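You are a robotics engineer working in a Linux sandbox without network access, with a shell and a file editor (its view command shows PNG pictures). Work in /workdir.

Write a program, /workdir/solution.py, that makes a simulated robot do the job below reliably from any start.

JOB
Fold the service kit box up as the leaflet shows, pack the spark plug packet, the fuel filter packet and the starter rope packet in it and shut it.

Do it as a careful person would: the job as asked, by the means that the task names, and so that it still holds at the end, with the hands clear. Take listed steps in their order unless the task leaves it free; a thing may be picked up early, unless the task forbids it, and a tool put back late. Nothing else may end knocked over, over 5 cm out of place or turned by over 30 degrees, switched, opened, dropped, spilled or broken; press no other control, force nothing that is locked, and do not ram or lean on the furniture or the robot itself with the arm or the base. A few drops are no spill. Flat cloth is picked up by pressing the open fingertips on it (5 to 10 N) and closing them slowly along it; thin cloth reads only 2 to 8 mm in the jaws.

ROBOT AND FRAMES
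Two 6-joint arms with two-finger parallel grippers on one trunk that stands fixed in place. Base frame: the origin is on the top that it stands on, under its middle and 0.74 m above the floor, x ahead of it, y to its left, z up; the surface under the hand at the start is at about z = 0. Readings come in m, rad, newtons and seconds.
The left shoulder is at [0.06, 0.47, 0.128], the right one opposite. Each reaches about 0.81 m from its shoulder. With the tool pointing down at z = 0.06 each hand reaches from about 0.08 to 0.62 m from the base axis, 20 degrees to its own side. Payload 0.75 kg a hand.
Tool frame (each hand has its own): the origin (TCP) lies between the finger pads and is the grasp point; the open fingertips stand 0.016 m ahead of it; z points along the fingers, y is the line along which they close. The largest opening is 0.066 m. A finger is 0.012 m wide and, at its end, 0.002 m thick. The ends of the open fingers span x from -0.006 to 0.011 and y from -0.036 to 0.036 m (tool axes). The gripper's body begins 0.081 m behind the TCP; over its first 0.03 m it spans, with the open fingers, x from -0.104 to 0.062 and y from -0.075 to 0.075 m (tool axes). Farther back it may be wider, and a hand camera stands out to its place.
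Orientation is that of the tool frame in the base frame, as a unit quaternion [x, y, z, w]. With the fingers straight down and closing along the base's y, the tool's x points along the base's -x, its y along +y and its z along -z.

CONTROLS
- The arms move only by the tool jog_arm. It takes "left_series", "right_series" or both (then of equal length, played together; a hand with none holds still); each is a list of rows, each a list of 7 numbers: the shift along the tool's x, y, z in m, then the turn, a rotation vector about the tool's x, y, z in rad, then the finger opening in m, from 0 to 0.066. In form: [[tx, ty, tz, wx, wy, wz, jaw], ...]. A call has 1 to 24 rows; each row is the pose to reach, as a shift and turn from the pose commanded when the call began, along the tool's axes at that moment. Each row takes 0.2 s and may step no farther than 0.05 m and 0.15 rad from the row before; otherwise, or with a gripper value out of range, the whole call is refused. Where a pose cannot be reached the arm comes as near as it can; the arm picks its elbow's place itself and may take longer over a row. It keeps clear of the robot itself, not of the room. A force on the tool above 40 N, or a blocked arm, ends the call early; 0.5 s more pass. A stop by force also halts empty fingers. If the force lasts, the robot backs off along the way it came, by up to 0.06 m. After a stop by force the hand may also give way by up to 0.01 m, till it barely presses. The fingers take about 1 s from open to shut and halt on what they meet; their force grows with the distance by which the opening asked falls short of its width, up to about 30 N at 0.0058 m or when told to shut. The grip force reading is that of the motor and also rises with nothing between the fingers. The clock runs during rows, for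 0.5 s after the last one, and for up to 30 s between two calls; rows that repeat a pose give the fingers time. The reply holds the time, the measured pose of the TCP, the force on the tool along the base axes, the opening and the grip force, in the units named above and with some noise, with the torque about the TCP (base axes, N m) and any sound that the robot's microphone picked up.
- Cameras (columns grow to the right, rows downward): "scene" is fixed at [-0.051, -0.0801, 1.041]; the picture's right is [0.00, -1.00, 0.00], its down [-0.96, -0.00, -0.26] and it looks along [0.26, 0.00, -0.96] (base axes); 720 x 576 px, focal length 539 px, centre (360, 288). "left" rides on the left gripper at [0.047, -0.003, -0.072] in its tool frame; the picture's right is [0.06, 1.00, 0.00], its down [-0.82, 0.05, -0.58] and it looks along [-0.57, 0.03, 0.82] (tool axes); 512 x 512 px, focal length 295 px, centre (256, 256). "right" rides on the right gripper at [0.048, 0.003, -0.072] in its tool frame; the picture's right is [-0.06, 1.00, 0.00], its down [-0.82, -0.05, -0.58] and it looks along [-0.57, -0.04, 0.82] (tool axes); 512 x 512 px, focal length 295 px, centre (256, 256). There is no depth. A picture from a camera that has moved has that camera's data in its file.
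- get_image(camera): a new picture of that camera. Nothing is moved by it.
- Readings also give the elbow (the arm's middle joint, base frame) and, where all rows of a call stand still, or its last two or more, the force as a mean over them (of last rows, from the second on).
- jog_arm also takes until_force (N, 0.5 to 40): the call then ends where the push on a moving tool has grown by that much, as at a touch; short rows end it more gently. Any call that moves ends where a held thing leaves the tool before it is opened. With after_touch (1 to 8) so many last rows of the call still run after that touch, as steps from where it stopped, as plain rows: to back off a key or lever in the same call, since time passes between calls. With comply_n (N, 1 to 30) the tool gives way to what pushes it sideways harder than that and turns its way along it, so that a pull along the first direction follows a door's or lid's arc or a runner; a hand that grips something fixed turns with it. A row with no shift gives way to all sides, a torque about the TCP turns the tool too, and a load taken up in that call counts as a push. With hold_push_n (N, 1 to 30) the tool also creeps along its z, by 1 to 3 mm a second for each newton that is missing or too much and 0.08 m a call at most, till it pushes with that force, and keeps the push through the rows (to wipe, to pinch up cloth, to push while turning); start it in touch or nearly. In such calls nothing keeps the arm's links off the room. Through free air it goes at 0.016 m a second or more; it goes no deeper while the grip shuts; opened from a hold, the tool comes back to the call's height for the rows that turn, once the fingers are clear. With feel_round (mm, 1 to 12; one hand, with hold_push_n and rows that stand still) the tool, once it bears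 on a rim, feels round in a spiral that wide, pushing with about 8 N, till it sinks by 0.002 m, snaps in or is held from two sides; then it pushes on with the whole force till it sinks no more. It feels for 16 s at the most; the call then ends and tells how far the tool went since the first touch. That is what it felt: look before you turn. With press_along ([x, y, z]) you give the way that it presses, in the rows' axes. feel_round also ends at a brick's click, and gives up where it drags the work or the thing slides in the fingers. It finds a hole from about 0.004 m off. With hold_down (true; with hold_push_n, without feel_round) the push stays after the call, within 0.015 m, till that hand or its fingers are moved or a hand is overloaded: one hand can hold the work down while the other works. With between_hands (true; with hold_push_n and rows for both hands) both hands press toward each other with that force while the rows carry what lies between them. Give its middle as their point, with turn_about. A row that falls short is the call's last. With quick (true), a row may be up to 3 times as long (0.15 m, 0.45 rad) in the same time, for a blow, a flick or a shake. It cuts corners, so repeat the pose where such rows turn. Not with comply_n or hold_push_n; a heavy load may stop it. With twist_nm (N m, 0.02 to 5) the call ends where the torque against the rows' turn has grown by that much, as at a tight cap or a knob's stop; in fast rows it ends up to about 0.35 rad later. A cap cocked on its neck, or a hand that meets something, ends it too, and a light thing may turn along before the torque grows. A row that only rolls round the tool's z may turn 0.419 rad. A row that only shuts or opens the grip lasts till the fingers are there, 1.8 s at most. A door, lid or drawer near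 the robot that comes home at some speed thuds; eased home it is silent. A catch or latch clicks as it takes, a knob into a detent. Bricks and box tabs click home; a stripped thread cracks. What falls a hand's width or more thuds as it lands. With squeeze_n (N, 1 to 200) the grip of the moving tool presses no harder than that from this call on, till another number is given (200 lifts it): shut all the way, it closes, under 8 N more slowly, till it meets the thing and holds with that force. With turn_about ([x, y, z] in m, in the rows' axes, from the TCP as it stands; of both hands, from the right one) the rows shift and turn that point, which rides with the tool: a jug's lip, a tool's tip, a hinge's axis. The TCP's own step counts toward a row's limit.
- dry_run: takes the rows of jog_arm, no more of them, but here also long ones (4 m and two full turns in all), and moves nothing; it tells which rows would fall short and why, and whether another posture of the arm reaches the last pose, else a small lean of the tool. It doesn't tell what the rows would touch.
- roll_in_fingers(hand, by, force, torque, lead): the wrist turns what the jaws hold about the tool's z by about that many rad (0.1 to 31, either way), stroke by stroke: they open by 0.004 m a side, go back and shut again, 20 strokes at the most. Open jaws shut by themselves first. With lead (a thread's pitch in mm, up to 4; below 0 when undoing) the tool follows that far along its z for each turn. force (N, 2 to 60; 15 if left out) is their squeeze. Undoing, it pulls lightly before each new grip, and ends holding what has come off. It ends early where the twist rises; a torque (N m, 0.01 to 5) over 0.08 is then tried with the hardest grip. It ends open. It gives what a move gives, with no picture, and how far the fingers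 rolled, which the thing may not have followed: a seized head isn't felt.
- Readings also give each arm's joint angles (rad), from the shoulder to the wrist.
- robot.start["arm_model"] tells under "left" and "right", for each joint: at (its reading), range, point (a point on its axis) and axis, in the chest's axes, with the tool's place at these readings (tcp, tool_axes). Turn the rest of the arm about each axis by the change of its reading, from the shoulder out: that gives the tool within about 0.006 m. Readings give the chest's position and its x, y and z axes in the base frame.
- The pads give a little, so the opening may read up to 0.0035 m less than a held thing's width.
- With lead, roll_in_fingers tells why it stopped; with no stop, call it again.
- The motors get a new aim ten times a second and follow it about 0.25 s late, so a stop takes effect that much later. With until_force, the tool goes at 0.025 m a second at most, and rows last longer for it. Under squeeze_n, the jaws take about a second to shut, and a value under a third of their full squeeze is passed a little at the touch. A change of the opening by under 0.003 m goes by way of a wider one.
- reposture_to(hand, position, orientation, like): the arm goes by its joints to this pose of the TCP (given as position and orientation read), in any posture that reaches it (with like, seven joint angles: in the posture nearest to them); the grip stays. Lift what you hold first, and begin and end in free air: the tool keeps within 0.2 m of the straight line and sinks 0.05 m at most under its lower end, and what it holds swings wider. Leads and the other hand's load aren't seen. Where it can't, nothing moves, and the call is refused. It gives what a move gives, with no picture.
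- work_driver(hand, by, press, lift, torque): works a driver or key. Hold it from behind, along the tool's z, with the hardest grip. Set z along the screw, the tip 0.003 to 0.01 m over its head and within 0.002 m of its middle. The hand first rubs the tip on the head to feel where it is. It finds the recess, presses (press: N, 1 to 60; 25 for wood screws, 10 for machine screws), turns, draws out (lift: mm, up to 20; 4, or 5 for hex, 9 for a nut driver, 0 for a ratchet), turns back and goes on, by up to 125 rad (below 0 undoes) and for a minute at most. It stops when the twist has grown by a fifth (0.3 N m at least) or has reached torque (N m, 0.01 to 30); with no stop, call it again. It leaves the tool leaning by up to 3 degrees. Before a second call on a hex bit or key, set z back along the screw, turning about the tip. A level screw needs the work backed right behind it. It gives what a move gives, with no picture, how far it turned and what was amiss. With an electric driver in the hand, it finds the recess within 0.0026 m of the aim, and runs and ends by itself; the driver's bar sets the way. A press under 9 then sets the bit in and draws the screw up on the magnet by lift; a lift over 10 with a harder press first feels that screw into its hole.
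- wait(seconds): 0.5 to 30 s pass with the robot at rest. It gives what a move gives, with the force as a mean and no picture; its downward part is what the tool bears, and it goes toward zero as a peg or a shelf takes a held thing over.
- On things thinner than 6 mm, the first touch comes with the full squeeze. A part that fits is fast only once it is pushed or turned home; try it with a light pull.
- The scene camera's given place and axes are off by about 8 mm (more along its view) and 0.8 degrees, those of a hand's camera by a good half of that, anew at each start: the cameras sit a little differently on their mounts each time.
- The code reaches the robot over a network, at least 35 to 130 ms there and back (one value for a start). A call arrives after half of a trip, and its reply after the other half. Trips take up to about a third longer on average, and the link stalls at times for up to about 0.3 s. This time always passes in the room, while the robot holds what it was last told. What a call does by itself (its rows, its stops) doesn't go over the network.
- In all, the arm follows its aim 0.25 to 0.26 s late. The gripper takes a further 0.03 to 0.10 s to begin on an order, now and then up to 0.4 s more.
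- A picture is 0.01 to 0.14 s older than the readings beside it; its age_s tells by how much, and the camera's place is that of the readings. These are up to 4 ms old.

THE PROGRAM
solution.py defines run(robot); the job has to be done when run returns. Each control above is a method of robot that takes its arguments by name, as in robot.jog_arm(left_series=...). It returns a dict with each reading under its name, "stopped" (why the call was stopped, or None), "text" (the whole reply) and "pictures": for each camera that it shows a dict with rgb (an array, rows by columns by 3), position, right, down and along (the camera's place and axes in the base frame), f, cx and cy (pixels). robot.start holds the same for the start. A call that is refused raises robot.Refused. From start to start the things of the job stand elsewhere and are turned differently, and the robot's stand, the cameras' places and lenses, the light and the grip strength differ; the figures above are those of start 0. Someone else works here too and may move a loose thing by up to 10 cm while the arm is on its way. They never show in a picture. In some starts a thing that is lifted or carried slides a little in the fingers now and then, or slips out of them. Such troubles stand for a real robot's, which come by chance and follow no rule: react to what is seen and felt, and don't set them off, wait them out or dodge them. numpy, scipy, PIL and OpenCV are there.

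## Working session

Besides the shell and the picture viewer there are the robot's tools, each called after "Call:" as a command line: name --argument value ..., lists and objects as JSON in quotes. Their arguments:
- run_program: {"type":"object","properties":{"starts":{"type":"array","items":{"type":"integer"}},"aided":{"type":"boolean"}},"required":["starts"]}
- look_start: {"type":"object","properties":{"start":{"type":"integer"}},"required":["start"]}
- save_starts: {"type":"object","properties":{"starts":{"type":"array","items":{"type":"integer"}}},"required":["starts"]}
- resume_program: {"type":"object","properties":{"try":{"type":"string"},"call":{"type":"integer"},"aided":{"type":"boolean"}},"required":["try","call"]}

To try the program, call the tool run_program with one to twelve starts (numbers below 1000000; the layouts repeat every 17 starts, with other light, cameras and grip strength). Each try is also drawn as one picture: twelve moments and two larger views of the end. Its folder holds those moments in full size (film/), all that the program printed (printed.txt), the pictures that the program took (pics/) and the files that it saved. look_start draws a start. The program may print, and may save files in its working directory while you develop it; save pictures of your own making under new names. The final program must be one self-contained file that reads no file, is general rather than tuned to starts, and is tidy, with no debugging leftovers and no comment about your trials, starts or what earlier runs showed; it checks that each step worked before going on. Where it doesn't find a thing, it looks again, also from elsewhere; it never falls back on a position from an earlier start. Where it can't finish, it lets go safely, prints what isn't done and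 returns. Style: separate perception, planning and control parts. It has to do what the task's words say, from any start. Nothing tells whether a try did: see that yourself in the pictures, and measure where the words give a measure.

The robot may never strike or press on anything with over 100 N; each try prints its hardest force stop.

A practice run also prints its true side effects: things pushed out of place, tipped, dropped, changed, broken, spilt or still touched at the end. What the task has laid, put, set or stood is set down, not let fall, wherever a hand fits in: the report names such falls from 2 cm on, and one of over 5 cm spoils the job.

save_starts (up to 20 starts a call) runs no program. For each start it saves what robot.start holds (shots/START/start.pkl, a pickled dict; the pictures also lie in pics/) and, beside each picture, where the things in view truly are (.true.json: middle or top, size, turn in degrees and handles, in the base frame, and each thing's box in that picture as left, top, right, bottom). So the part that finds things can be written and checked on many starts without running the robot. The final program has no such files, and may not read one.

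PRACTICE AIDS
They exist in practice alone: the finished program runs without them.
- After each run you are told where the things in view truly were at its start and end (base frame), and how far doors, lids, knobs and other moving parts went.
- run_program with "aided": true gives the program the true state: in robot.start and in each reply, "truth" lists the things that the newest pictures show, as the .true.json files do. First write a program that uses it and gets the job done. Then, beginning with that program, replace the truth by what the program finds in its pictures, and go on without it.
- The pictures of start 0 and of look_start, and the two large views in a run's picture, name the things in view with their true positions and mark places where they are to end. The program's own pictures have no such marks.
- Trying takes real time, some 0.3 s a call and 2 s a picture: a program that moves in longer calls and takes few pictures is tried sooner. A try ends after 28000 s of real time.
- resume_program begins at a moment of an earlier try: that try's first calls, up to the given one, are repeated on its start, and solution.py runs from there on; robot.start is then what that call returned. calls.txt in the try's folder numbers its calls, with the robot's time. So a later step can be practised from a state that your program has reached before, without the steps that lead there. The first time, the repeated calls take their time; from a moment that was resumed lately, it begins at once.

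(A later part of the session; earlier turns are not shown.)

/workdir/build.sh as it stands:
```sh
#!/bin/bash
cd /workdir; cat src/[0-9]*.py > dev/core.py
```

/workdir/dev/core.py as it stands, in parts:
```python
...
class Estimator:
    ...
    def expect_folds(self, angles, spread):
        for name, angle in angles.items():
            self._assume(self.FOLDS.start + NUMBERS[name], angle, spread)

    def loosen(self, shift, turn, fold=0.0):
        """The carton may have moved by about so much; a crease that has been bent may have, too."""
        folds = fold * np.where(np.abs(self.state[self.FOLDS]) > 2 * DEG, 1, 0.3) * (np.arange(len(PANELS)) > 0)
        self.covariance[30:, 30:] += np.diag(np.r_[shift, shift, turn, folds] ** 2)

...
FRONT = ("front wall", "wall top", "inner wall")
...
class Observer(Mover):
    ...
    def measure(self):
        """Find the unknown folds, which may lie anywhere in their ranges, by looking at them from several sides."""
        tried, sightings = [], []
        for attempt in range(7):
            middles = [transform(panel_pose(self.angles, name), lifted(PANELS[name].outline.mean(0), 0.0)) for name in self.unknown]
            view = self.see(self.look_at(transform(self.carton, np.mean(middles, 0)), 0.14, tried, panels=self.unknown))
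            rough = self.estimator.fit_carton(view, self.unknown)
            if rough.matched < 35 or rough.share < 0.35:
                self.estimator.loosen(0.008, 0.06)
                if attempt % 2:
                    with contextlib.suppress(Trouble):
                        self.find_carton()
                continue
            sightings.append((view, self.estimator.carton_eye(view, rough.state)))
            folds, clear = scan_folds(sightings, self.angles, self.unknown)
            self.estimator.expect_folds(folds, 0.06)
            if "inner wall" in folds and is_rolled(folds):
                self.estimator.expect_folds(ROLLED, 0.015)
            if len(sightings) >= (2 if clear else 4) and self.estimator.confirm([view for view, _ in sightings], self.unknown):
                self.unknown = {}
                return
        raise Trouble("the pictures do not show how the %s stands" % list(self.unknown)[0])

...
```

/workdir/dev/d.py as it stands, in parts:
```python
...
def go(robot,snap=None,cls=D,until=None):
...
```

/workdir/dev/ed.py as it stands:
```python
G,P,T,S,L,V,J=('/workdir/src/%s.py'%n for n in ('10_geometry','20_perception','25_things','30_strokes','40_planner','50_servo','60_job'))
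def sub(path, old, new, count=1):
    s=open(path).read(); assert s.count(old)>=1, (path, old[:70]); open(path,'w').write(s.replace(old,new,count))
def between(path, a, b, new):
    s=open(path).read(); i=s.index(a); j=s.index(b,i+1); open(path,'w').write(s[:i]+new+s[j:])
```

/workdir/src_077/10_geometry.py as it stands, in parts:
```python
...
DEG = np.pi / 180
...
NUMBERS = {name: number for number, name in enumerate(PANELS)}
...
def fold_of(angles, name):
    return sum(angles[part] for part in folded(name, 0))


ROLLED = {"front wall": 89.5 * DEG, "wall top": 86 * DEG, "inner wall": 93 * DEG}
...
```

```bash
cd /workdir && cat dev/ts4.py; cat dev/d.py; cat dev/sm.py
```

```text
# ts4.py run... : redo every measure of the front, with and without a loose split
from ts2 import *
def groups(run):
    S=[];last=-9
    for f in sorted(glob.glob('/workdir/runs/%s/w???.pkl'%run)):
        d=pickle.load(open(f,'rb')); sc=d.get('scans'); n=int(f[-7:-4])
        if not sc or 'wall top' not in sc or d['cam']=='scene': continue
        if n>last+5 and S: yield S; S=[]
        last=n; S.append(f)
    if S: yield S
def redo(fs,s):
    view,E,d=loadw(fs[0]); sc=d['scans']; S=[]
    for f in fs:
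        view,_,d=loadw(f); r=E.fit_carton(view,sc)
        if r.matched<35 or r.share<.35: continue
        S.append((view,E.carton_eye(view,r.state)))
    folds,clear=scan_folds(S,E.angles,sc); out=[]
    T=d['truth']; tr=[T[k]['now'] for k in FRONT]
    for sp in s:
        F=copy.deepcopy(E); F.expect_folds(folds,.06); i=[F.FOLDS.start+NUMBERS[k] for k in FRONT]; v=np.array([-.14,1,-.86]); F.covariance[np.ix_(i,i)]+=sp**2*np.outer(v,v)
        ok=F.confirm([v for v,_ in S],['front wall','inner wall']); out.append('%s%s'%(np.round([F.angles[k]/DEG for k in FRONT]).astype(int),'' if ok else '!'))
    print(fs[0][14:-4],len(S),np.round(tr).astype(int),'scan',np.round([folds[k]/DEG for k in FRONT]).astype(int),*out,flush=True)
for run in sys.argv[1:]:
    for fs in list(groups(run))[:7]: redo(fs,(0,.4))
# dev wrapper round Job: logs against the truth, saves views and snapshots
import sys,pickle,os,time,glob,traceback
import core
from core import *
np.set_printoptions(precision=0,suppress=True,linewidth=250)
SHORT=lambda k:''.join(w[0] for w in k.split()).upper() if ' ' in k else k
class Proxy:
    def __init__(s,r,n=0):
        s._r=r; s.start=r.start; s.Refused=r.Refused; s.n=n; s.t=0; s.truth={}; s.log=open('log.pkl','ab'); s.take(r.start)
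    def take(s,r):
        s.t=r.get('t',s.t)
        for t in r.get('truth') or []: s.truth[t['name'].replace('service kit box ','').replace('lid wing','wing').replace('lid flap','flap')]=dict(t,n=s.n)
    def __getattr__(s,name):
        def f(**k):
            s.n+=1
            try: r=getattr(s._r,name)(**k)
            except s.Refused as e: print('   [%d] REFUSED'%s.n,name,str(e)[:150]); raise
            s.take(r)
            for key in r:
                if not key.startswith(('left_','right_','chest','stopped')) and 'joints allow' not in key and 'stops so far' not in key and key not in('text','t','truth','pictures','taken'): print('   [%d]'%s.n,key[:150],str(r[key])[:100])
            if r['stopped'] and 'force' not in r['stopped']: print('   [%d] STOP'%s.n,r['stopped'][8:60])
            pickle.dump((s.n,name,k,{a:b for a,b in r.items() if a not in('pictures','text')}),s.log); s.log.flush()
            return r
        return f
class D(Job):
    def __init__(s,robot,snap=None):
        st=pickle.load(open('/workdir/runs/%s/snap%d.pkl'%snap,'rb')) if snap else None
        s.r=Proxy(robot,st['n'] if st else 0)
        if st: s.r.start=dict(s.r.start,pictures={})
        Job.__init__(s,s.r); s.resumed=bool(st); s.seen={}; s.shown=[]
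        if st:
            s.estimator.__dict__.update(st['E']); s.room.__dict__.update(st['room']); s.r.truth=st['truth']; s.servo.clicks=st['clicks']
            for h in HANDS: s.servo.arms[h].__dict__.update(st['arms'][h])
            s.__dict__.update(st['job']); s.views={c:View(c,*a) for c,a in st['views'].items()}
    def pack(s,v):
        g=v.given; return dict(rgb=v.rgb,position=g[:3,3],right=g[:3,0],down=g[:3,1],along=g[:3,2],f=v.f,cx=v.centre[0]+.5,cy=v.centre[1]+.5),v.joints,v.tool
    def snap(s):
        pickle.dump(dict(n=s.r.n,E=s.estimator.__dict__,room=s.room.__dict__,truth=s.r.truth,clicks=s.servo.clicks,arms={h:s.servo.arms[h].__dict__ for h in HANDS},
            job={k:v for k,v in s.__dict__.items() if k not in('r','estimator','room','servo','planner','views','resumed')},views={c:s.pack(s.views[c]) for c in HANDS}),open('snap%d.pkl'%s.r.n,'wb'))
    def say(s,*a): print('%d t%d c%d'%(s.r.n,s.r.t,time.process_time()),*a,flush=True)
    def get_bearings(s):
        if s.resumed: return
        Job.get_bearings(s); T=s.r.truth; e=lambda p,k:(np.array(p[:2])-T[k]['centre'][:2])*1e3 if k in T and p is not None else None
        s.say('BEARINGS box',s.place*[1e3,1e3,1/DEG],s.err(),'leaf',e(s.room.leaflet,'box leaflet'),*[(k[:4],(p.place[:2]*1e3).round().tolist(),str(e(p.place,k+' packet'))) for k,p in s.room.packets.items()],'tips',*[p*1e3 for p in s.room.trinkets])
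    def err(s):
        b=s.r.truth.get('service kit box'); return b and 'e%s'%(Planner.moves(np.array([*b['centre'][:2],b['yaw']*DEG]),s.place)*[1e3,1e3,1/DEG])+(' tilt%d'%b['tilt'] if b['tilt']>2 else '')
    def folds(s):
        T=s.r.truth; out=[]
        for k,a in s.angles.items():
            t=T.get(k,{}).get('now'); a=a/DEG
            if (abs(a)>2.5 or abs(t or 0)>2.5) and (k in s.shown or abs(a-s.seen.get(k,0))>3.5 or t is not None and abs(t-a)>6 and T[k]['n']==s.r.n): s.seen[k]=a; out.append('%s%.0f'%(SHORT(k),a)+('' if t is None or abs(t-a)<2.5 else '(%s%.0f)'%('' if T[k]['n']==s.r.n else '~',t)))
        return ' '.join(out)
    def see(s,cam):
        v=Job.see(s,cam); cv2.imwrite('c%03d_%s.jpg'%(s.r.n,cam),v.rgb[:,:,::-1],[1,95]); p=s.pack(v); p[0].pop('rgb')
        pickle.dump(dict(p=p,cam=cam,E=s.estimator.__dict__,truth=s.r.truth,scans=s.unknown),open('w%03d.pkl'%s.r.n,'wb')); return v
    def look(s,cam):
        f=Job.look(s,cam)
        if not f: s.say('   look failed',cam)
        return f
    def measure(s):
        n=s.r.n; s.shown=list(s.unknown)
        try: Job.measure(s)
        finally: s.say(getattr(s,'last',''),'(%d)'%((s.r.n-n)//2),'->',s.folds(),s.err())
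    def next_step(s):
        if not s.unknown:
            s.snap()
            if s.until and s.until(s): raise SystemExit
        Job.next_step(s)
    def perform(s,step,st):
        s.last='%s %s @%d %s %.2f/%.2f'%(step.kind.upper(),SHORT(step.panel),s.r.n,st.hand[0],st.score,st.stroke.cost); Job.perform(s,step,st)
    until=None
    def slide(s,goal):
        s.say('SLIDE',s.place*[1e3,1e3,1/DEG],'->',s.planner.places[goal]*[1e3,1e3,1/DEG]); Job.slide(s,goal)
    def _drag(s,hand,handle,route):
        Job._drag(s,hand,handle,route); s.say('   drag',hand[0],'pinch'*handle.pinch,s.place*[1e3,1e3,1/DEG])
    def _transfer(s,name,hand,start,goal,width,arrived):
        n=s.r.n; Job._transfer(s,name,hand,start,goal,width,arrived); p=s.packed.get(name) or s.room.packets.get(name); t=s.r.truth.get(name+' packet')
        s.say('CARRY',name,'@%d'%n,hand[0],'lean%.0f'%(np.arccos(-start[2,2])/DEG),start[:2,3]*1e3,'->','in'*(name in s.packed),p.place*[1e3,1e3,1/DEG],t and (s.packet(name).place[:2]-t['centre'][:2])*1e3)
    def sight_packet(s,name):
        s.say('   sight',name); Job.sight_packet(s,name)
    def find_carton(s,*a):
        n=s.r.n; Job.find_carton(s,*a)
        if s.r.n>n+1: s.say('   found carton',s.err())
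def which(robot,snaps):
    for run,n in snaps:
        st=pickle.load(open('/workdir/runs/%s/snap%d.pkl'%(run,n),'rb'))
        if all(np.abs(st['arms'][h]['read_pose'][:3,3]-robot.start[h+'_position']).max()<.002 for h in HANDS): return run,n
    raise ValueError('no such snapshot')
def go(robot,snap=None,cls=D,until=None):
    if isinstance(snap,list): snap=which(robot,snap)
    cls.until=staticmethod(until) if until else None
    core.Job=lambda r:cls(r,snap)
    with open('say.txt','w',buffering=1) as f, contextlib.redirect_stdout(f):
        try: core.run(robot)
        except SystemExit: pass
        except Exception: print(traceback.format_exc()[-1500:])
    print(open('say.txt').read().splitlines()[-1][:100])
# sm.py run_prefix [all]: condensed logs
import sys,glob,re
for d in sorted(glob.glob('/workdir/runs/%s*'%sys.argv[1])):
    try: L=open(d+'/say.txt').read().splitlines()
    except OSError: continue
    out=[]
    for l in L:
        m=re.match(r'(\d+) t(\d+) c(\d+) (.*)',l)
        if not m:
            l=l.strip().replace('Trying again, as ','!').replace('the force on the tool passed its limit at ','').replace('the arm stopped in ','')
            if 'left the t' not in l and 'held th' not in l: out.append('{%s}'%l[:110]); 
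            continue
        n,t,c,l=m.groups(); w=l.split()
        if w[0]=='BEARINGS' or w[0] in('drag','sight'): out.append({'B':'','d':'d','s':'s'}[w[0][0]]); continue
        if w[0]=='SLIDE': out.append('SLIDE@%s'%n); continue
        if w[0]=='CARRY': out.append('C%s%s'%(w[1][:2],'in'*(' in ' in l))); continue
        k=re.match(r'(\w+) (\w+) @(\d+) (\w) ([\d.]+)/[\d.]+ \((\d+)\) -> (.*?) ?e\[',l)
        if k:
            kind,p,a,h,sc,v,f=k.groups()
            keep=[x for x in f.split() if re.match(r'[A-Za-z]+',x).group()==p or p in('IW','lid') and re.match('FW|WT|BW|flap',x) or '(' in x and '~' not in x and not re.match('[LR]FE',x)]
            out.append('%s@%s%s%s:%s'%(kind.lower()[:4],a,h,'/%s'%v*(int(v)>3),','.join(keep) or p+'0'))
        else: out.append('<%s %s>'%(n,l.strip()[:40]))
    o=[];cnt={}
    for x in out:
        key=re.sub(r'[\d.]+','',x)
        if x.startswith('{'):
            cnt[key]=cnt.get(key,0)+1
            if cnt[key]>3: x='{.}'
        if o and o[-1]==x and x in('{.}','d','s'): continue
        o.append(x)
    txt=re.sub(' +',' ',' '.join(o)); cap=int(sys.argv[2]) if len(sys.argv)>2 else 1800
    print(d[14:],'t%s c%s:'%(t,c),txt if len(txt)<cap else txt[:cap-200]+' ...... '+txt[-200:])
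```

```bash
cd /workdir && cat src/40_planner.py
```

```text
# ======================================================================================
# Planning: who does a stroke from where, and how the arms and the carton get there
# ======================================================================================


class Room:
    """What stands on the table besides the carton."""

    # upright cylinders (x, y, radius, height): the foot of the robot's mast, and each arm's column and foot plate
    MAST_FOOT = [(0, 0, 0.048, 0.04), (0, 0, 0.036, 0.11)]
    BASES = [(0.06, y, r, h) for y in (-0.47, 0.47) for r, h in ((0.075, 0.17), (0.115, 0.025))]

    def __init__(self):
        self.leaflet, self.trinkets, self.packets = None, [], {}

    def clearance(self, balls, bases=True):
        """Least gap between each group of balls (..., n, 4) and all that must stay untouched."""
        x, y, z, radius = np.moveaxis(balls, -1, 0)
        gaps = np.hypot(x + 0.34 * np.clip(z - 0.1, 0, 0.47), y) - np.where(z > 0.6, 0.12, 0.032)      # the mast leans back and bears a head
        for cx, cy, r, height in self.MAST_FOOT + self.BASES * bases + [(*place, 0.025, 0.025) for place in self.trinkets]:
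            gaps = np.minimum(gaps, np.maximum(np.hypot(x - cx, y - cy) - r, z - height))
        for packet in self.packets.values():
            beyond = np.abs(transform(inverse(table_pose(*packet.place)), balls[..., :3])) - np.array(packet.size) * [0.5, 0.5, 1]
            gaps = np.minimum(gaps, beyond.max(-1))
        if self.leaflet is None:
            return (gaps - radius).min(-1)
        (width, depth, height), local = LEAFLET, transform(inverse(table_pose(*self.leaflet)), balls[..., :3])
        face = np.maximum((z * LEAFLET_LEAN - (local[..., 1] + depth / 2) * height) / np.hypot(LEAFLET_LEAN, height),
                          np.maximum(z - height, local[..., 1] - depth / 2))
        end = np.abs(local[..., 0]) - width / 2
        gaps = np.minimum(gaps, np.where((face > 0) & (end > 0), np.hypot(face, end), np.maximum(face, end)))
        return (gaps - radius).min(-1)


Keys = namedtuple("Keys", "poses jaws forces stages")


def key_poses(legs, last):
    """A few waypoints that stand for a whole stroke, each with the number of the carton's shape at that moment."""
    keys = []
    for name, leg in legs.items():
        if name == "back":      # retraces the work
            continue
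        stages = np.linspace(*{"work": (0, last - 1), "hover": (0, 0), "reach": (0, 0)}.get(name, (last, last)), len(leg))
        for point, stage in zip(leg, stages):
            move = point.pose - keys[-1][0] if keys else np.ones((4, 4))
            if (point is leg[-1] or np.linalg.norm(move[:3, 3]) > 0.028 or np.abs(move[:3, :3]).max() > 0.45
                    or np.linalg.norm(point.force - keys[-1][2]) > 7):
                keys.append((*point, round(stage)))
    return Keys(*(np.array(column) for column in zip(*keys)))


def as_commanded(balls, forces):
    """A working gripper's balls (keys, n, 4), and the same about as they lie towards the holding one in the
    commanded poses, which is where the robot checks them."""
    shift = forces * [0.0018, 0.0018, 0.0008] + 0.025 * EZ
    return np.concatenate([balls, balls + lifted(shift, 0.0)[:, None]]).reshape(-1, 4)


def gap_between_arms(hand, joints, jaws, forces, holder):
    """Least gap between a working arm and the holding arm with the joint angles holder, as they are and as commanded."""
    other = OTHER[hand]
    gaps = [gap_between(arm_balls(hand, joints, jaws), arm_balls(other, holder, 0.0)).min() + 0.005]
    for q, jaw, force in zip(joints, jaws, forces):
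        gaps.append(gap_between(arm_balls(hand, q + joint_yield(hand, q, force), jaw),
                                arm_balls(other, holder + joint_yield(other, holder, bracing(force)), 0.0)))
    return min(gaps) - 0.005


Stance = namedtuple("Stance", "score hand stroke hold posture")
HOVER = 0.04


class Choices:
    """A step's strokes and holds, rated as far as that does not depend on where the carton lies.
    Ratings are 1 with all the wanted margins and 0 where something touches or a joint is at its limit."""

    def __init__(self, step, failures=()):
        """failures are the hands and postures with which the step has been tried in vain."""
        self.step, self.failures = step, failures
        shapes = [carton_balls(shape) for shape in step.shapes]
        card = np.vstack(shapes[:-1])
        card = card[np.unique(np.round(card[:, :3] / 0.006), axis=0, return_index=True)[1]]
        bystanders = carton_balls(step.shapes[0], set(PANELS) - step.touched)
        self.keys = [key_poses(stroke.legs, len(shapes) - 1) for stroke in step.strokes]
        swept = [gripper_balls(keys.poses, keys.jaws) for keys in self.keys]
        self.stroke_costs = np.array([stroke.cost for stroke in step.strokes])
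        self.stroke_ratings = np.array([min(self.off_table(path).min(), gap_between(path[:, ABOVE_TIPS], bystanders).min() + 0.004,
                                            *(gap_between(balls[ABOVE_FINGERS], shapes[stage]) for balls, stage in zip(path, keys.stages)))
                                        for path, keys in zip(swept, self.keys)]) / 0.008
        if not step.holds:
            return
        holds, costs, margins = (np.array(column) for column in zip(*step.holds))
        balls = gripper_balls(holds, np.zeros(len(holds)))
        ratings = np.minimum(self.off_table(balls), gap_between(balls[:, ABOVE_TIPS], card) - margins) / 0.008
        keep = ratings >= min(0.3, ratings.max())
        self.holds, self.hold_costs, self.hold_ratings = holds[keep], costs[keep], ratings[keep]
        self.pair_ratings = np.array([np.minimum(gap_between(balls[keep], as_commanded(path, keys.forces)) / 0.02,
                                                 self._steadiness(keys)) for path, keys in zip(swept, self.keys)])

    def _steadiness(self, keys):
        """Rating of each hold by the moment with which the stroke would spin the carton about it."""
        levers = (keys.poses @ np.r_[TIP, 1])[:, None, :3] - (self.holds @ np.r_[TIP, 1])[:, :3]
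        return (0.95 - np.abs(np.cross(levers, keys.forces[:, None])[..., 2]).max(0)) / 0.55

    def posture(self, hand, number, cartons):
        """The joint angles halfway through a stroke."""
        poses = self.keys[number].poses
        return solve_joints(hand, cartons @ poses[len(poses) // 2])

    def costs(self, hand, cartons):
        """By carton pose and stroke; what is like a failure costs more."""
        costs = np.tile(self.stroke_costs, (len(cartons), 1))
        for failed in (posture for who, posture in self.failures if who == hand):
            away = np.stack([self.posture(hand, k, cartons) - failed for k in range(len(self.keys))], 1)
            costs += 0.2 * np.exp(-away ** 2 @ [3, 5, 5, 1, 1, 0.05])
        return costs

    @staticmethod
    def off_table(balls):
        return (balls[..., ABOVE_FINGERS, 2] - balls[..., ABOVE_FINGERS, 3]).min(-1) - CARD


class Planner:
    PARKED = {hand: tool_at([0.25, 0.47 * s, 0.19], tool_axes(-EZ, EY)) for hand, s in (("left", 1), ("right", -1))}
    GRID = np.arange(0.06, 0.421, 0.02), np.arange(-0.32, 0.141, 0.02), np.arange(-180, 180, 10) * DEG
    JOINT_STEP = np.array([0.07, 0.07, 0.08, 0.11, 0.11, 0.13])
    VIEWS = [pointing_down(bearing, lean, roll) for lean, bearings in ((0, (0, 30, 60)), (20, range(0, 360, 60)), (36, range(0, 360, 45)),
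                                                                       (50, range(0, 360, 30))) for bearing in bearings for roll in range(4)]

    def __init__(self, room, estimator):
        self.room, self.estimator = room, estimator
        self.places = np.stack(np.meshgrid(*self.GRID, indexing="ij"), -1).reshape(-1, 3)

    def reach(self, hand, poses, jaws, forces=None):
        """Rating of each path of tool poses (..., n, 4, 4) by joint limits, by the forces to exert and by the room."""
        q = solve_joints(hand, poses)
        ratings = joint_margin(q - self.estimator.offsets(hand)).min(-1) / 0.2
        if q.shape[-2] > 1:
            ratings[np.abs(np.diff(q, axis=-2)).max((-1, -2)) > 2.5] = -1
        # with the elbow nearly straight or nearly shut, the joints' friction reads as so much force that little is left to work with
        ratings = np.minimum(ratings, np.interp(q[..., 2] - ELBOW_SET, np.array([10, 55, 125, 155]) * DEG, [0, 1, 1, 0]).min(-1))
        good = ratings > 0
        if good.any() and forces is not None and forces.any():
            ratings[good] = np.minimum(ratings[good], (40 - push_reading(hand, q[good], forces[good]).max(-1)) / 10)
        if good.any():
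            balls = arm_balls(hand, q[good], np.broadcast_to(jaws, q.shape[:-1])[good])
            ratings[good] = np.minimum(ratings[good], self.room.clearance(balls).min(-1) / 0.02)
        return np.minimum(ratings, 1)

    def _scores(self, choices, cartons, hand):
        """Scores by carton pose, stroke and hold, with this hand doing the stroke."""
        strokes = np.stack([self.reach(hand, cartons[:, None] @ keys.poses, keys.jaws, keys.forces @ np.swapaxes(cartons[:, :3, :3], 1, 2))
                            if rating > 0 else -np.ones(len(cartons)) for keys, rating in zip(choices.keys, choices.stroke_ratings)], 1)
        strokes = np.minimum(strokes, choices.stroke_ratings)
        if not choices.step.holds:
            return (strokes - choices.costs(hand, cartons))[..., None]
        holds, useful = -np.ones((len(cartons), len(choices.holds))), strokes.max(1) > 0
        holds[useful] = self.reach(OTHER[hand], (cartons[useful, None] @ choices.holds)[:, :, None], 0.0)
        ratings = np.minimum(np.minimum(strokes[:, :, None], choices.pair_ratings), np.minimum(holds, choices.hold_ratings)[:, None])
        return ratings - choices.costs(hand, cartons)[..., None] - choices.hold_costs

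    def survey(self, choices, places):
        """The best score of a step at each of these places of the carton, before the arms are checked against each other."""
        if not len(places):
            return np.zeros(0)
        parts = np.array_split(table_pose(*places.T), 1 + len(places) // 25)
        return np.concatenate([np.max([self._scores(choices, part, hand).max((1, 2)) for hand in HANDS], 0) for part in parts])

    def stance(self, choices, carton, held=None):
        """The best hand, stroke and hold for a step; held is the hand and hold already in place, which is liked."""
        best, card = Stance(-1, None, None, None, None), carton_balls(choices.step.shapes[0], table=carton)
        for hand in HANDS:
            scores = self._scores(choices, carton[None], hand)[0]
            if choices.step.holds and held and held[0] == OTHER[hand]:
                scores[:, np.abs(choices.holds - held[1]).max((1, 2)) < 1e-6] += 0.1
            for index in np.argsort(-scores, axis=None)[:200]:
                i, j = np.unravel_index(index, scores.shape)
                if scores[i, j] <= max(best.score, 0):
                    break
                (poses, jaws, forces, _), hold = choices.keys[i], choices.holds[j] if choices.step.holds else None
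                holder = solve_joints(OTHER[hand], self.PARKED[OTHER[hand]] if hold is None else carton @ hold)
                gap = gap_between_arms(hand, solve_joints(hand, carton @ poses), jaws, forces @ carton[:3, :3].T, holder)
                score = min(scores[i, j], gap / 0.02)
                if score > max(best.score, 0) and self._way_in(hand, carton @ poses[0], np.vstack([arm_balls(OTHER[hand], holder, 0.0), card])):
                    best = Stance(score, hand, choices.step.strokes[i], hold, choices.posture(hand, i, carton))
        return best

    def _way_in(self, hand, T, obstacles):
        ends = solve_joints(hand, np.array([self.PARKED[hand], T]))
        return self.transit(hand, *ends, [JAW_OPEN], obstacles, patience=0) is not None

    # ---- sliding the carton ----

    def carton_clearance(self, angles, places):
        """Gap between the carton and the room at each place; flat card may lie under an arm's foot plate."""
        rim = carton_rim(angles)
        rim = rim[np.unique(np.round(rim / [0.03, 0.03, 1]), axis=0, return_index=True)[1]]
        standing, gaps = rim[:, 2] > 2 * CARD, []
        for part in np.array_split(table_pose(*places.T), 1 + len(places) // 1000):
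            balls = balls_of(rim @ np.swapaxes(part[:, :3, :3], 1, 2) + part[:, None, :3, 3], 0.006)
            gap = self.room.clearance(balls, bases=False)
            gaps.append(np.minimum(gap, self.room.clearance(balls[:, standing])) if standing.any() else gap)
        return np.concatenate(gaps)

    @staticmethod
    def effort(move):
        return np.linalg.norm(move * [1, 1, 0.2], axis=-1)

    def slides(self, angles, start):
        """Cost of sliding the carton from start to each of self.places, their clearances, and each one's predecessor."""
        shape, gaps = tuple(len(axis) for axis in self.GRID), self.carton_clearance(angles, self.places)
        toll = 1 + np.clip((0.03 - gaps) / 0.015, 0, None) ** 2 + 300 * (gaps < -0.008)
        index, spacing = np.arange(len(gaps)).reshape(shape), np.array([axis[1] - axis[0] for axis in self.GRID])
        padded, links = np.pad(np.pad(index, [(0, 0), (0, 0), (1, 1)], "wrap"), [(1, 1), (1, 1), (0, 0)], constant_values=-1), []
        for move in itertools.product((-1, 0, 1), repeat=3):
            neighbour = padded[tuple(slice(1 + d, 1 + d + n) for d, n in zip(move, shape))]
            a, b = index[neighbour >= 0], neighbour[neighbour >= 0]
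            links.append((self.effort(spacing * move) * (toll[a] + toll[b]) / 2, a, b))
        away = self.effort(self.moves(start, self.places))
        near = np.argsort(away)[:10]
        links.append(((away[near] + 1e-4) * toll[near], np.full(len(near), len(gaps)), near))
        costs, a, b = (np.concatenate(part) for part in zip(*links))
        costs, before = csgraph.dijkstra(csr_matrix((costs, (a, b)), (len(gaps) + 1,) * 2), indices=len(gaps), return_predecessors=True)
        return costs[:-1], gaps, before[:-1]

    @staticmethod
    def moves(start, places):
        moves = places - start
        moves[..., 2] = wrap(moves[..., 2])
        return moves

    def route(self, angles, start, goal):
        """Places in small steps along which the carton slides from start to the place numbered goal."""
        before, chain = self.slides(angles, start)[2], [goal]
        while before[chain[-1]] < len(before):
            chain.append(before[chain[-1]])
        chain = np.vstack([start, self.places[chain[::-1]]])
        chain[:, 2] = np.unwrap(chain[:, 2])
        gaps, route, i = self.carton_clearance(angles, chain), [chain[:1]], 0
        while i < len(chain) - 1:
            for j in range(len(chain) - 1, i, -1):
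                line = np.linspace(chain[i], chain[j], 2 + int(self.effort(chain[j] - chain[i]) / 0.012))[1:]
                if j == i + 1 or self.carton_clearance(angles, line).min() > min(gaps[i:j + 1].min() - 0.002, 0.025):
                    break
            route.append(line)
            i = j
        return np.vstack(route)

    def best_place(self, angles, start, groups, shunned, enough):
        """The place from which the most of the coming work can be done. groups yields the tasks in the order in which
        they are due, each task a list of Choices; gives the place's number, or None if none allows a task of the first group."""
        costs, gaps, _ = self.slides(angles, start)
        usable = (gaps > 0.008) & (costs < 8)
        for place in shunned:
            usable &= self.effort(self.moves(place, self.places)) > 0.035
        candidates = np.flatnonzero(usable)
        draw = np.random.default_rng(len(shunned)).random(len(candidates))
        candidates = candidates[np.argsort(draw * (0.5 + costs[candidates]))[:420]]
        values = -0.9 * np.sqrt(costs[candidates]) + np.minimum(gaps[candidates], 0.04) * 10
        running, first = np.ones(len(candidates), bool), None
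        for group in groups:
            places, done = self.places[candidates[running]], []
            for task in group:
                scores = np.ones(len(places))
                for choices in task:
                    alive = scores > enough
                    scores[alive] = np.minimum(scores[alive], self.survey(choices, places[alive]))
                done.append(scores > enough)
                values[running] += np.where(done[-1], 0.7 * scores if first else 2 * np.minimum(scores, 0.9), 0)
            if not first:
                first, values[~np.any(done, 0)] = group, -np.inf
            running[running] = np.all(done, 0)
            if not running.any():
                break
            running &= values >= np.sort(values)[-60:][0]
        for k in np.argsort(-values)[:12]:
            if np.isfinite(values[k]) and any(self.stance(task[0], table_pose(*self.places[candidates[k]])).score > enough for task in first):
                return candidates[k]
        return None

    def slide_grip(self, angles, route):
        """The hand and handle that take the carton farthest along the route, and the number of its places that they cover."""
        cartons, card, best = table_pose(*route.T), carton_balls(angles), (0, None, None, 0)
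        for handle in handles(angles):
            poses = np.array([handle.hover.pose, handle.grip.pose])
            if gap_between(gripper_balls(poses, [handle.grip.jaw] * 2)[:, ABOVE_FINGERS], card).min() < 0.005:
                continue
            for hand in HANDS:
                ratings = np.minimum.accumulate(self.reach(hand, cartons[:, None] @ poses, handle.hover.jaw))
                jumps = np.abs(np.diff(solve_joints(hand, cartons @ poses[1]), axis=0)).max(1) > 1
                count = int(((ratings > 0.2) & (np.r_[0, np.cumsum(jumps)] == 0)).sum())
                value = (count - 1) * (1 + ratings[count - 1] - handle.cost)
                if count > 1 and value > best[0]:
                    best = value, hand, handle, count
        return best[1:]

    # ---- carrying packets ----

    def _grasp_ratings(self, hand, places, poses, jaws, obstacles):
        """Ratings by pose of the packet and by grasp."""
        tools = places[:, None] @ poses
        ratings = self.reach(hand, np.stack([withdrawn(tools, 0.07), tools, raised(tools, 0.07)], -3), jaws[:, None])
        for k in np.flatnonzero(ratings.max(1) > 0):
            good, near = ratings[k] > 0, obstacles[np.linalg.norm(obstacles[:, :3] - places[k, :3, 3], axis=1) < 0.25]
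            balls = gripper_balls(np.stack([tools[k, good], raised(tools[k, good], 0.03)]), np.tile(jaws[good], (2, 1)))
            gaps = np.minimum(gap_between(balls, near).min(0) + 0.004, Choices.off_table(balls[0]))
            ratings[k, good] = np.minimum(ratings[k, good], gaps / 0.01)
        return ratings

    def carry(self, packet, goals, costs, obstacles):
        """The hand, grasp, width and goal with which to carry a packet to one of the goals, or else to a spot from which
        another grasp can; None if there is no way."""
        poses, widths, extra = grasps(packet.size)

        def rated(places, opening):
            ratings = np.array([self._grasp_ratings(hand, places, poses, np.minimum(widths + opening, JAW_OPEN), obstacles) for hand in HANDS])
            return np.where(ratings > 0.15, ratings - extra, -9)

        def free(places):
            balls = np.array([packet_balls(packet._replace(place=np.zeros(3)), T) for T in places])
            return np.minimum(self.room.clearance(balls), gap_between(balls, obstacles))

        taking = rated(table_pose(*packet.place)[None], 0.02)
        setting = rated(goals, 0.008) - costs[:, None] - 9 * (free(goals) < 0.002)[:, None]
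        scores = np.minimum(taking, setting)
        if scores.max() < -1:
            goals = table_pose(*np.array(list(itertools.product(np.arange(0.14, 0.5, 0.08), np.arange(-0.3, 0.4, 0.08), np.arange(8) * np.pi / 4))).T)
            goals = goals[free(goals) > 0.04]
            there = rated(goals, 0.02)
            scores = np.minimum(np.minimum(taking, there), np.minimum(there, setting.max(1, keepdims=True)).max((0, 2))[:, None])
        hand, goal, grasp = np.unravel_index(scores.argmax(), scores.shape)
        return (HANDS[hand], poses[grasp], widths[grasp], goals[goal]) if scores.max() > -1 else None

    # ---- free moves ----

    def viewpoints(self, hand, point, distance, obstacles):
        """Tool poses that point at point from that far, and what it costs to take them."""
        poses = np.array([pose(point - distance * axes[:, 2], axes) for axes in self.VIEWS])
        gaps = gap_between(arm_balls(hand, solve_joints(hand, poses), JAW_OPEN), obstacles)
        ratings = np.minimum(self.reach(hand, poses[:, None], JAW_OPEN), gaps / 0.03)
        return poses[ratings > 0.45], (2 - ratings + poses[:, 2, 2])[ratings > 0.45]

    def transit(self, hand, start, goal, jaws, obstacles, load=0.0, patience=200):
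        """Joint rows from start to goal that keep clear of the room, the table and the obstacles (balls); None if there are none.
        load is the radius of what the hand carries."""
        def above(q, height):
            T = raised(forward(hand, q), height)
            T[:2, 3] += 0.3 * height * unit(SHOULDER[hand][:2] - T[:2, 3])
            up = solve_joints(hand, T)
            up[5] = q[5] + wrap(up[5] - q[5])
            return np.clip(up, JOINT_LOW + 0.1, JOINT_HIGH - 0.1) if height else q

        def rated(corners):
            rows = np.vstack([np.linspace(a, b, 2 + int(np.max(np.abs(b - a) / self.JOINT_STEP)))[1:]
                              for a, b in zip(corners, corners[1:]) if b is not a])
            balls = arm_balls(hand, np.vstack([start, (np.vstack([start, rows[:-1]]) + rows) / 2, rows]), max(jaws))
            gaps = (balls[..., 2] - balls[..., 3]).min(1)
            balls[:, 2:4, 3] += load
            gaps = np.minimum(gaps, np.minimum(self.room.clearance(balls), gap_between(balls, obstacles)))
            blocked = gaps.min() < min(0.006, gaps[0] - 0.002, gaps[-1] - 0.002)
            return np.inf if blocked else len(rows) + 30 * (np.clip(1 - gaps / 0.028, 0, 1) ** 2).sum(), rows

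        heights = (0, 0.05, 0.11, 0.2)
        tries = [rated([start, above(start, a), above(goal, b), goal]) for a, b in itertools.product(heights, heights) if abs(a - b) < 0.12]
        draw, parked = np.random.default_rng(0), solve_joints(hand, self.PARKED[hand])
        while len(tries) < patience and (min(cost for cost, _ in tries) == np.inf or 13 < len(tries) < 40):
            ends = [above(q, draw.choice(heights[:3])) for q in (start, goal)]
            via = draw.dirichlet([1, 1, 1]) @ [*ends, parked] + draw.normal(0, 0.2, 6)
            tries.append(rated([start, ends[0], above(via, 0.01 + 0.2 * draw.random()), ends[1], goal]))
        cost, rows = min(tries, key=lambda found: found[0])
        return rows if cost < np.inf else None
```

```bash
cd /workdir && python3 - <<'E'
import sys; sys.path.insert(0,'dev')
from ed import *
sub(P,'''    def loosen(self, shift, turn, fold=0.0):''','''    def blur_front(self):
        """The two creases on top of the front wall lie so close together that only their sum is well known."""
        parts, way = [self.FOLDS.start + NUMBERS[name] for name in FRONT], 0.4 * np.array([-0.14, 1, -0.86])
        self.covariance[np.ix_(parts, parts)] += np.outer(way, way)

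    def loosen(self, shift, turn, fold=0.0):''')
sub(J,'''                self.estimator.expect_folds(ROLLED, 0.015)
''','''                self.estimator.expect_folds(ROLLED, 0.015)
            elif "inner wall" in folds and fold_of(folds, "inner wall") > 20 * DEG:
                self.estimator.blur_front()
''')
E
grep -n "def fold_of" -A8 src/10_geometry.py; grep -n "def is_rolled" -A5 src/10_geometry.py;  grep -n "def folded" -A8 src/10_geometry.py; grep -n "^FRONT" src/*.py; ./build.sh
cat > solution.py <<'E'
import sys; sys.path.insert(0,'/workdir/dev')
from d import *
def run(robot): go(robot)
E
```

```text
338:def fold_of(angles, name):
339-    return sum(angles[part] for part in folded(name, 0))
340-
341-
342-ROLLED = {"front wall": 89.5 * DEG, "wall top": 86 * DEG, "inner wall": 93 * DEG}
343-
344-
345-def is_rolled(angles):
346-    """Whether the front stands as it only does with its tabs in their slots."""
345:def is_rolled(angles):
346-    """Whether the front stands as it only does with its tabs in their slots."""
347-    return angles["front wall"] > 80 * DEG and fold_of(angles, "inner wall") > 155 * DEG
348-
349-
350-def tucked(wall, slope):
329:def folded(name, fold):
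330-    """The angles that make up a fold. The narrow wall top and the inner wall go together, under the latter's name;
331-    the lower of their creases takes the fold first."""
332-    if name != "inner wall":
333-        return {name: fold}
334-    lower = min(max(fold / 2, fold - 20 * DEG), 90 * DEG)
335-    return {"wall top": lower, "inner wall": fold - lower}
336-
337-
src/30_strokes.py:11:FRONT = ("front wall", "wall top", "inner wall")
```

Call:
run_program --starts '[1,2,3,5,7,8,9,10,11,12,13,14]' --aided true

```text
start 1: the program ran to its end; ended at 1209 s after 508 calls; force stops 9, the hardest at 40 N; side effects: none; picture: runs/079_start1/film.png
truly, at the start (base frame, m): service kit box middle [0.155, -0.15, 0.002], turned 98.0 degrees; spark plug packet middle [0.206, 0.146, 0.01], turned 4.0 degrees; service kit box inside top [0.154, -0.15, 0.003], turned 98.0 degrees; starter rope packet middle [0.497, 0.194, 0.009], turned 32.0 degrees; service kit box inner wall middle [0.292, -0.13, 0.002], turned to -0.0 degrees (shut 90.0, open 0.0); service kit box wall top middle [0.266, -0.134, 0.002], turned to -0.0 degrees (shut 90.0, open 0.0); service kit box front wall middle [0.24, -0.138, 0.002], turned to -0.0 degrees (shut 90.0, open 0.0); service kit box right front ear middle [0.225, -0.018, 0.002], turned to -0.0 degrees (shut 90.0, open 0.0); box leaflet middle [0.499, -0.295, 0.133], turned -104.0 degrees; service kit box left front ear middle [0.259, -0.256, 0.002], turned to -0.0 degrees (shut 90.0, open 0.0); service kit box right side middle [0.138, -0.031, 0.002], turned to 0.0 degrees (shut 90.0, open 0.0); service kit box left side middle [0.172, -0.269, 0.002], turned to 0.0 degrees (shut 90.0, open 0.0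); service kit box back wall middle [0.071, -0.162, 0.002], turned to -0.0 degrees (shut 90.0, open 0.0); service kit box right back ear middle [0.054, -0.043, 0.002], turned to 0.0 degrees (shut 90.0, open 0.0); yellow spray tip middle [0.22, 0.43, 0.008], turned -95.0 degrees; service kit box left back ear middle [0.088, -0.28, 0.002], turned to 0.0 degrees (shut 90.0, open 0.0)
truly, at the end (base frame, m): service kit box middle [0.182, 0.111, 0.002], turned -150.0 degrees; spark plug packet middle [0.334, 0.526, 0.01], turned 0.0 degrees; service kit box inside top [0.182, 0.11, 0.003], turned -150.0 degrees; fuel filter packet middle [0.425, 0.435, 0.01], turned -120.0 degrees; starter rope packet middle [0.335, 0.438, 0.009], turned 28.0 degrees; box leaflet middle [0.499, -0.295, 0.133], turned -104.0 degrees; service kit box left front ear middle [0.211, 0.198, 0.027], turned to 84.9 degrees (shut 90.0, open 0.0); service kit box wall top middle [0.137, 0.189, 0.042], turned to 55.1 degrees (shut 90.0, open 0.0); service kit box inner wall middle [0.148, 0.169, 0.049], turned to 61.8 degrees (shut 90.0, open 0.0); service kit box left side middle [0.266, 0.16, 0.025], turned to 87.0 degrees (shut 90.0, open 0.0); service kit box front wall middle [0.143, 0.177, 0.02], turned to 51.1 degrees (shut 90.0, open 0.0); service kit box left back ear middle [0.275, 0.093, 0.026], turned to 81.2 degrees (shut 90.0, open 0.0); service kit box lid flap middle [0.302, -0.097, 0.002], turned to 0.2 degrees (shut 90.0, open 0.0); service kit box right lid wing middle [0.171, -0.089, 0.002], turned to 0.3 degrees (shut 90.0, open 0.0)
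truly, parts that move: service kit box inner wall turns from 90 (shut) to 0 (open) degrees: -0 at the start, -0 to 109.9 on the way, 61.8 at the end; service kit box wall top turns from 90 (shut) to 0 (open) degrees: -0 at the start, -0.5 to 97.8 on the way, 55.1 at the end; service kit box front wall turns from 90 (shut) to 0 (open) degrees: -0 at the start, -1.4 to 90.8 on the way, 51.1 at the end; service kit box right front ear turns from 90 (shut) to 0 (open) degrees: -0 at the start, -35.9 to 162.6 on the way, 85.5 at the end; service kit box left front ear turns from 90 (shut) to 0 (open) degrees: -0 at the start, -56.2 to 161.6 on the way, 84.9 at the end; service kit box right side turns from 90 (shut) to 0 (open) degrees: 0 at the start, 0 to 150 on the way, 86.8 at the end; service kit box left side turns from 90 (shut) to 0 (open) degrees: 0 at the start, 0 to 153.8 on the way, 87 at the end; service kit box back wall turns from 90 (shut) to 0 (open) degrees: -0 at the start, -1.4 to 1.3 on the way, 0 at the end
Not done: folding the box up, packing the starter rope packet, packing the fuel filter packet, packi

start 2: the program ran to its end; ended at 1317 s after 567 calls; force stops 1, the hardest at 40 N; side effects: none; picture: runs/079_start2/film.png
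truly, at the start (base frame, m): service kit box middle [0.085, -0.26, 0.002], turned -67.0 degrees; spark plug packet middle [0.264, 0.067, 0.01], turned 56.0 degrees; service kit box inside top [0.087, -0.26, 0.003], turned -67.0 degrees; fuel filter packet middle [0.416, 0.094, 0.01], turned 124.0 degrees; service kit box left lid wing middle [0.197, -0.094, 0.002], turned to 0.0 degrees (shut 90.0, open 0.0); service kit box lid flap middle [0.307, -0.166, 0.002], turned to 0.0 degrees (shut 90.0, open 0.0); service kit box right lid wing middle [0.283, -0.295, 0.002], turned to 0.0 degrees (shut 90.0, open 0.0); service kit box left back ear middle [0.116, -0.117, 0.002], turned to 0.0 degrees (shut 90.0, open 0.0); service kit box lid middle [0.237, -0.195, 0.002], turned to -0.0 degrees (shut 90.0, open 0.0); box leaflet middle [0.567, -0.249, 0.133], turned -85.0 degrees; service kit box right back ear middle [0.21, -0.337, 0.002], turned to 0.0 degrees (shut 90.0, open 0.0); service kit box back wall middle [0.164, -0.227, 0.002], turned to -0.0 degrees (shut 90.0, open 0.0); service kit box right side middle [0.132, -0.371, 0.002], turned to 0.0 degrees (shut 90.0, open 0.0); service kit box left side middle [0.038, -0.15, 0.002], turned to 0.0 degrees (shut 90.0, open 0.0); red spray tip middle [0.18, 0.35, 0.008], turned -83.0 degrees; service kit box front wall middle [0.007, -0.294, 0.002], turned to -0.0 degrees (shut 90.0, open 0.0)
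truly, at the end (base frame, m): service kit box inside top [0.258, 0.042, 0.003], turned -29.0 degrees; yellow spray tip middle [0.22, 0.43, 0.008], turned -95.0 degrees; red spray tip middle [0.18, 0.35, 0.008], turned -83.0 degrees; box leaflet middle [0.567, -0.249, 0.133], turned -85.0 degrees; service kit box back wall middle [0.287, 0.095, 0.025], turned to 87.4 degrees (shut 90.0, open 0.0); service kit box left lid wing middle [0.178, 0.089, 0.03], turned to 88.7 degrees (shut 90.0, open 0.0); service kit box left side middle [0.172, 0.087, 0.025], turned to 89.5 degrees (shut 90.0, open 0.0)
truly, parts that move: service kit box left lid wing turns from 90 (shut) to 0 (open) degrees: 0 at the start, 0 to 172 on the way, 88.7 at the end; service kit box lid flap turns from 90 (shut) to 0 (open) degrees: 0 at the start, 0 to 106.2 on the way, 85.6 at the end; service kit box right lid wing turns from 90 (shut) to 0 (open) degrees: 0 at the start, 0 to 172 on the way, 89.6 at the end; service kit box left back ear turns from 90 (shut) to 0 (open) degrees: 0 at the start, -49.8 to 158.7 on the way, 89.4 at the end; service kit box lid turns from 90 (shut) to 0 (open) degrees: -0 at the start, -0.8 to 94 on the way, 94 at the end; service kit box right back ear turns from 90 (shut) to 0 (open) degrees: 0 at the start, -44.2 to 164.4 on the way, 89.4 at the end; service kit box back wall turns from 90 (shut) to 0 (open) degrees: -0 at the start, -3.2 to 90.5 on the way, 87.4 at the end; service kit box right side turns from 90 (shut) to 0 (open) degrees: 0 at the start, 0 to 151.9 on the way, 89.8 at the end
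The box is folded, packed and shut.

start 3: the program ran to its end; ended at 1308 s after 539 calls; force stops 7, the hardest at 50 N; side effects: none; picture: runs/079_start3/film.png
truly, at the start (base frame, m): service kit box middle [0.193, -0.192, 0.002], turned -150.0 degrees; spark plug packet middle [0.338, 0.189, 0.01], turned 170.0 degrees; service kit box inside top [0.193, -0.194, 0.003], turned -150.0 degrees; fuel filter packet middle [0.252, 0.074, 0.01], turned 20.0 degrees; starter rope packet middle [0.367, 0.106, 0.009], turned -86.0 degrees; service kit box left side middle [0.297, -0.132, 0.002], turned to 0.0 degrees (shut 90.0, open 0.0); service kit box left back ear middle [0.339, -0.205, 0.002], turned to 0.0 degrees (shut 90.0, open 0.0); service kit box left front ear middle [0.252, -0.056, 0.002], turned to -0.0 degrees (shut 90.0, open 0.0); box leaflet middle [0.523, -0.197, 0.133], turned -82.0 degrees; service kit box left lid wing middle [0.371, -0.283, 0.002], turned to 0.0 degrees (shut 90.0, open 0.0); service kit box back wall middle [0.235, -0.266, 0.002], turned to -0.0 degrees (shut 90.0, open 0.0); service kit box front wall middle [0.15, -0.118, 0.002], turned to -0.0 degrees (shut 90.0, open 0.0); service kit box lid middle [0.276, -0.335, 0.002], turned to -0.0 degrees (shut 90.0, open 0.0); service kit box wall top middle [0.136, -0.095, 0.002], turned to -0.0 degrees (shut 90.0, open 0.0); service kit box inner wall middle [0.123, -0.072, 0.002], turned to -0.0 degrees (shut 90.0, open 0.0); service kit box lid flap middle [0.314, -0.4, 0.002], turned to 0.0 degrees (shut 90.0, open 0.0)
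truly, at the end (base frame, m): service kit box middle [0.213, -0.093, 0.002], turned 1.0 degrees; service kit box inside top [0.213, -0.092, 0.003], turned 1.0 degrees; fuel filter packet middle [0.405, 0.446, 0.01], turned -1.0 degrees; starter rope packet middle [0.314, 0.444, 0.009], turned 179.0 degrees; service kit box wall top middle [0.215, -0.179, 0.046], turned to 32.9 degrees (shut 90.0, open 0.0); service kit box inner wall middle [0.215, -0.157, 0.057], turned to 67.1 degrees (shut 90.0, open 0.0); service kit box front wall middle [0.215, -0.167, 0.022], turned to 59.4 degrees (shut 90.0, open 0.0); service kit box right front ear middle [0.284, -0.152, 0.027], turned to 85.4 degrees (shut 90.0, open 0.0); service kit box left front ear middle [0.146, -0.156, 0.027], turned to 85.6 degrees (shut 90.0, open 0.0); service kit box lid flap middle [0.207, 0.147, 0.002], turned to 0.2 degrees (shut 90.0, open 0.0); box leaflet middle [0.523, -0.197, 0.133], turned -82.0 degrees; service kit box right side middle [0.311, -0.091, 0.025], turned to 85.2 degrees (shut 90.0, open 0.0); service kit box left side middle [0.115, -0.096, 0.025], turned to 86.2 degrees (shut 90.0, open 0.0)
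truly, parts that move: service kit box left side turns from 90 (shut) to 0 (open) degrees: 0 at the start, 0 to 153.1 on the way, 86.2 at the end; service kit box left back ear turns from 90 (shut) to 0 (open) degrees: 0 at the start, -34.6 to 159.5 on the way, 83.8 at the end; service kit box left front ear turns from 90 (shut) to 0 (open) degrees: -0 at the start, -48 to 157.6 on the way, 85.6 at the end; service kit box left lid wing turns from 90 (shut) to 0 (open) degrees: 0 at the start, 0 to 0.6 on the way, 0.5 at the end; service kit box back wall turns from 90 (shut) to 0 (open) degrees: -0 at the start, -2.7 to 0.6 on the way, 0 at the end; service kit box front wall turns from 90 (shut) to 0 (open) degrees: -0 at the start, -0.4 to 105.4 on the way, 59.4 at the end; service kit box lid turns from 90 (shut) to 0 (open) degrees: -0 at the start, -1.6 to 1.1 on the way, -0 at the end; service kit box wall top turns from 90 (shut) to 0 (open) degrees: -0 at the start, -0.5 to 60.4 on the way, 32.9 at the end
Not done: folding the box up, packing the starter rope packet, packing the fuel filter packet, packi

start 5: the program ran to its end; ended at 1629 s after 714 calls; force stops 5, the hardest at 46 N; side effects: none; picture: runs/079_start5/film.png
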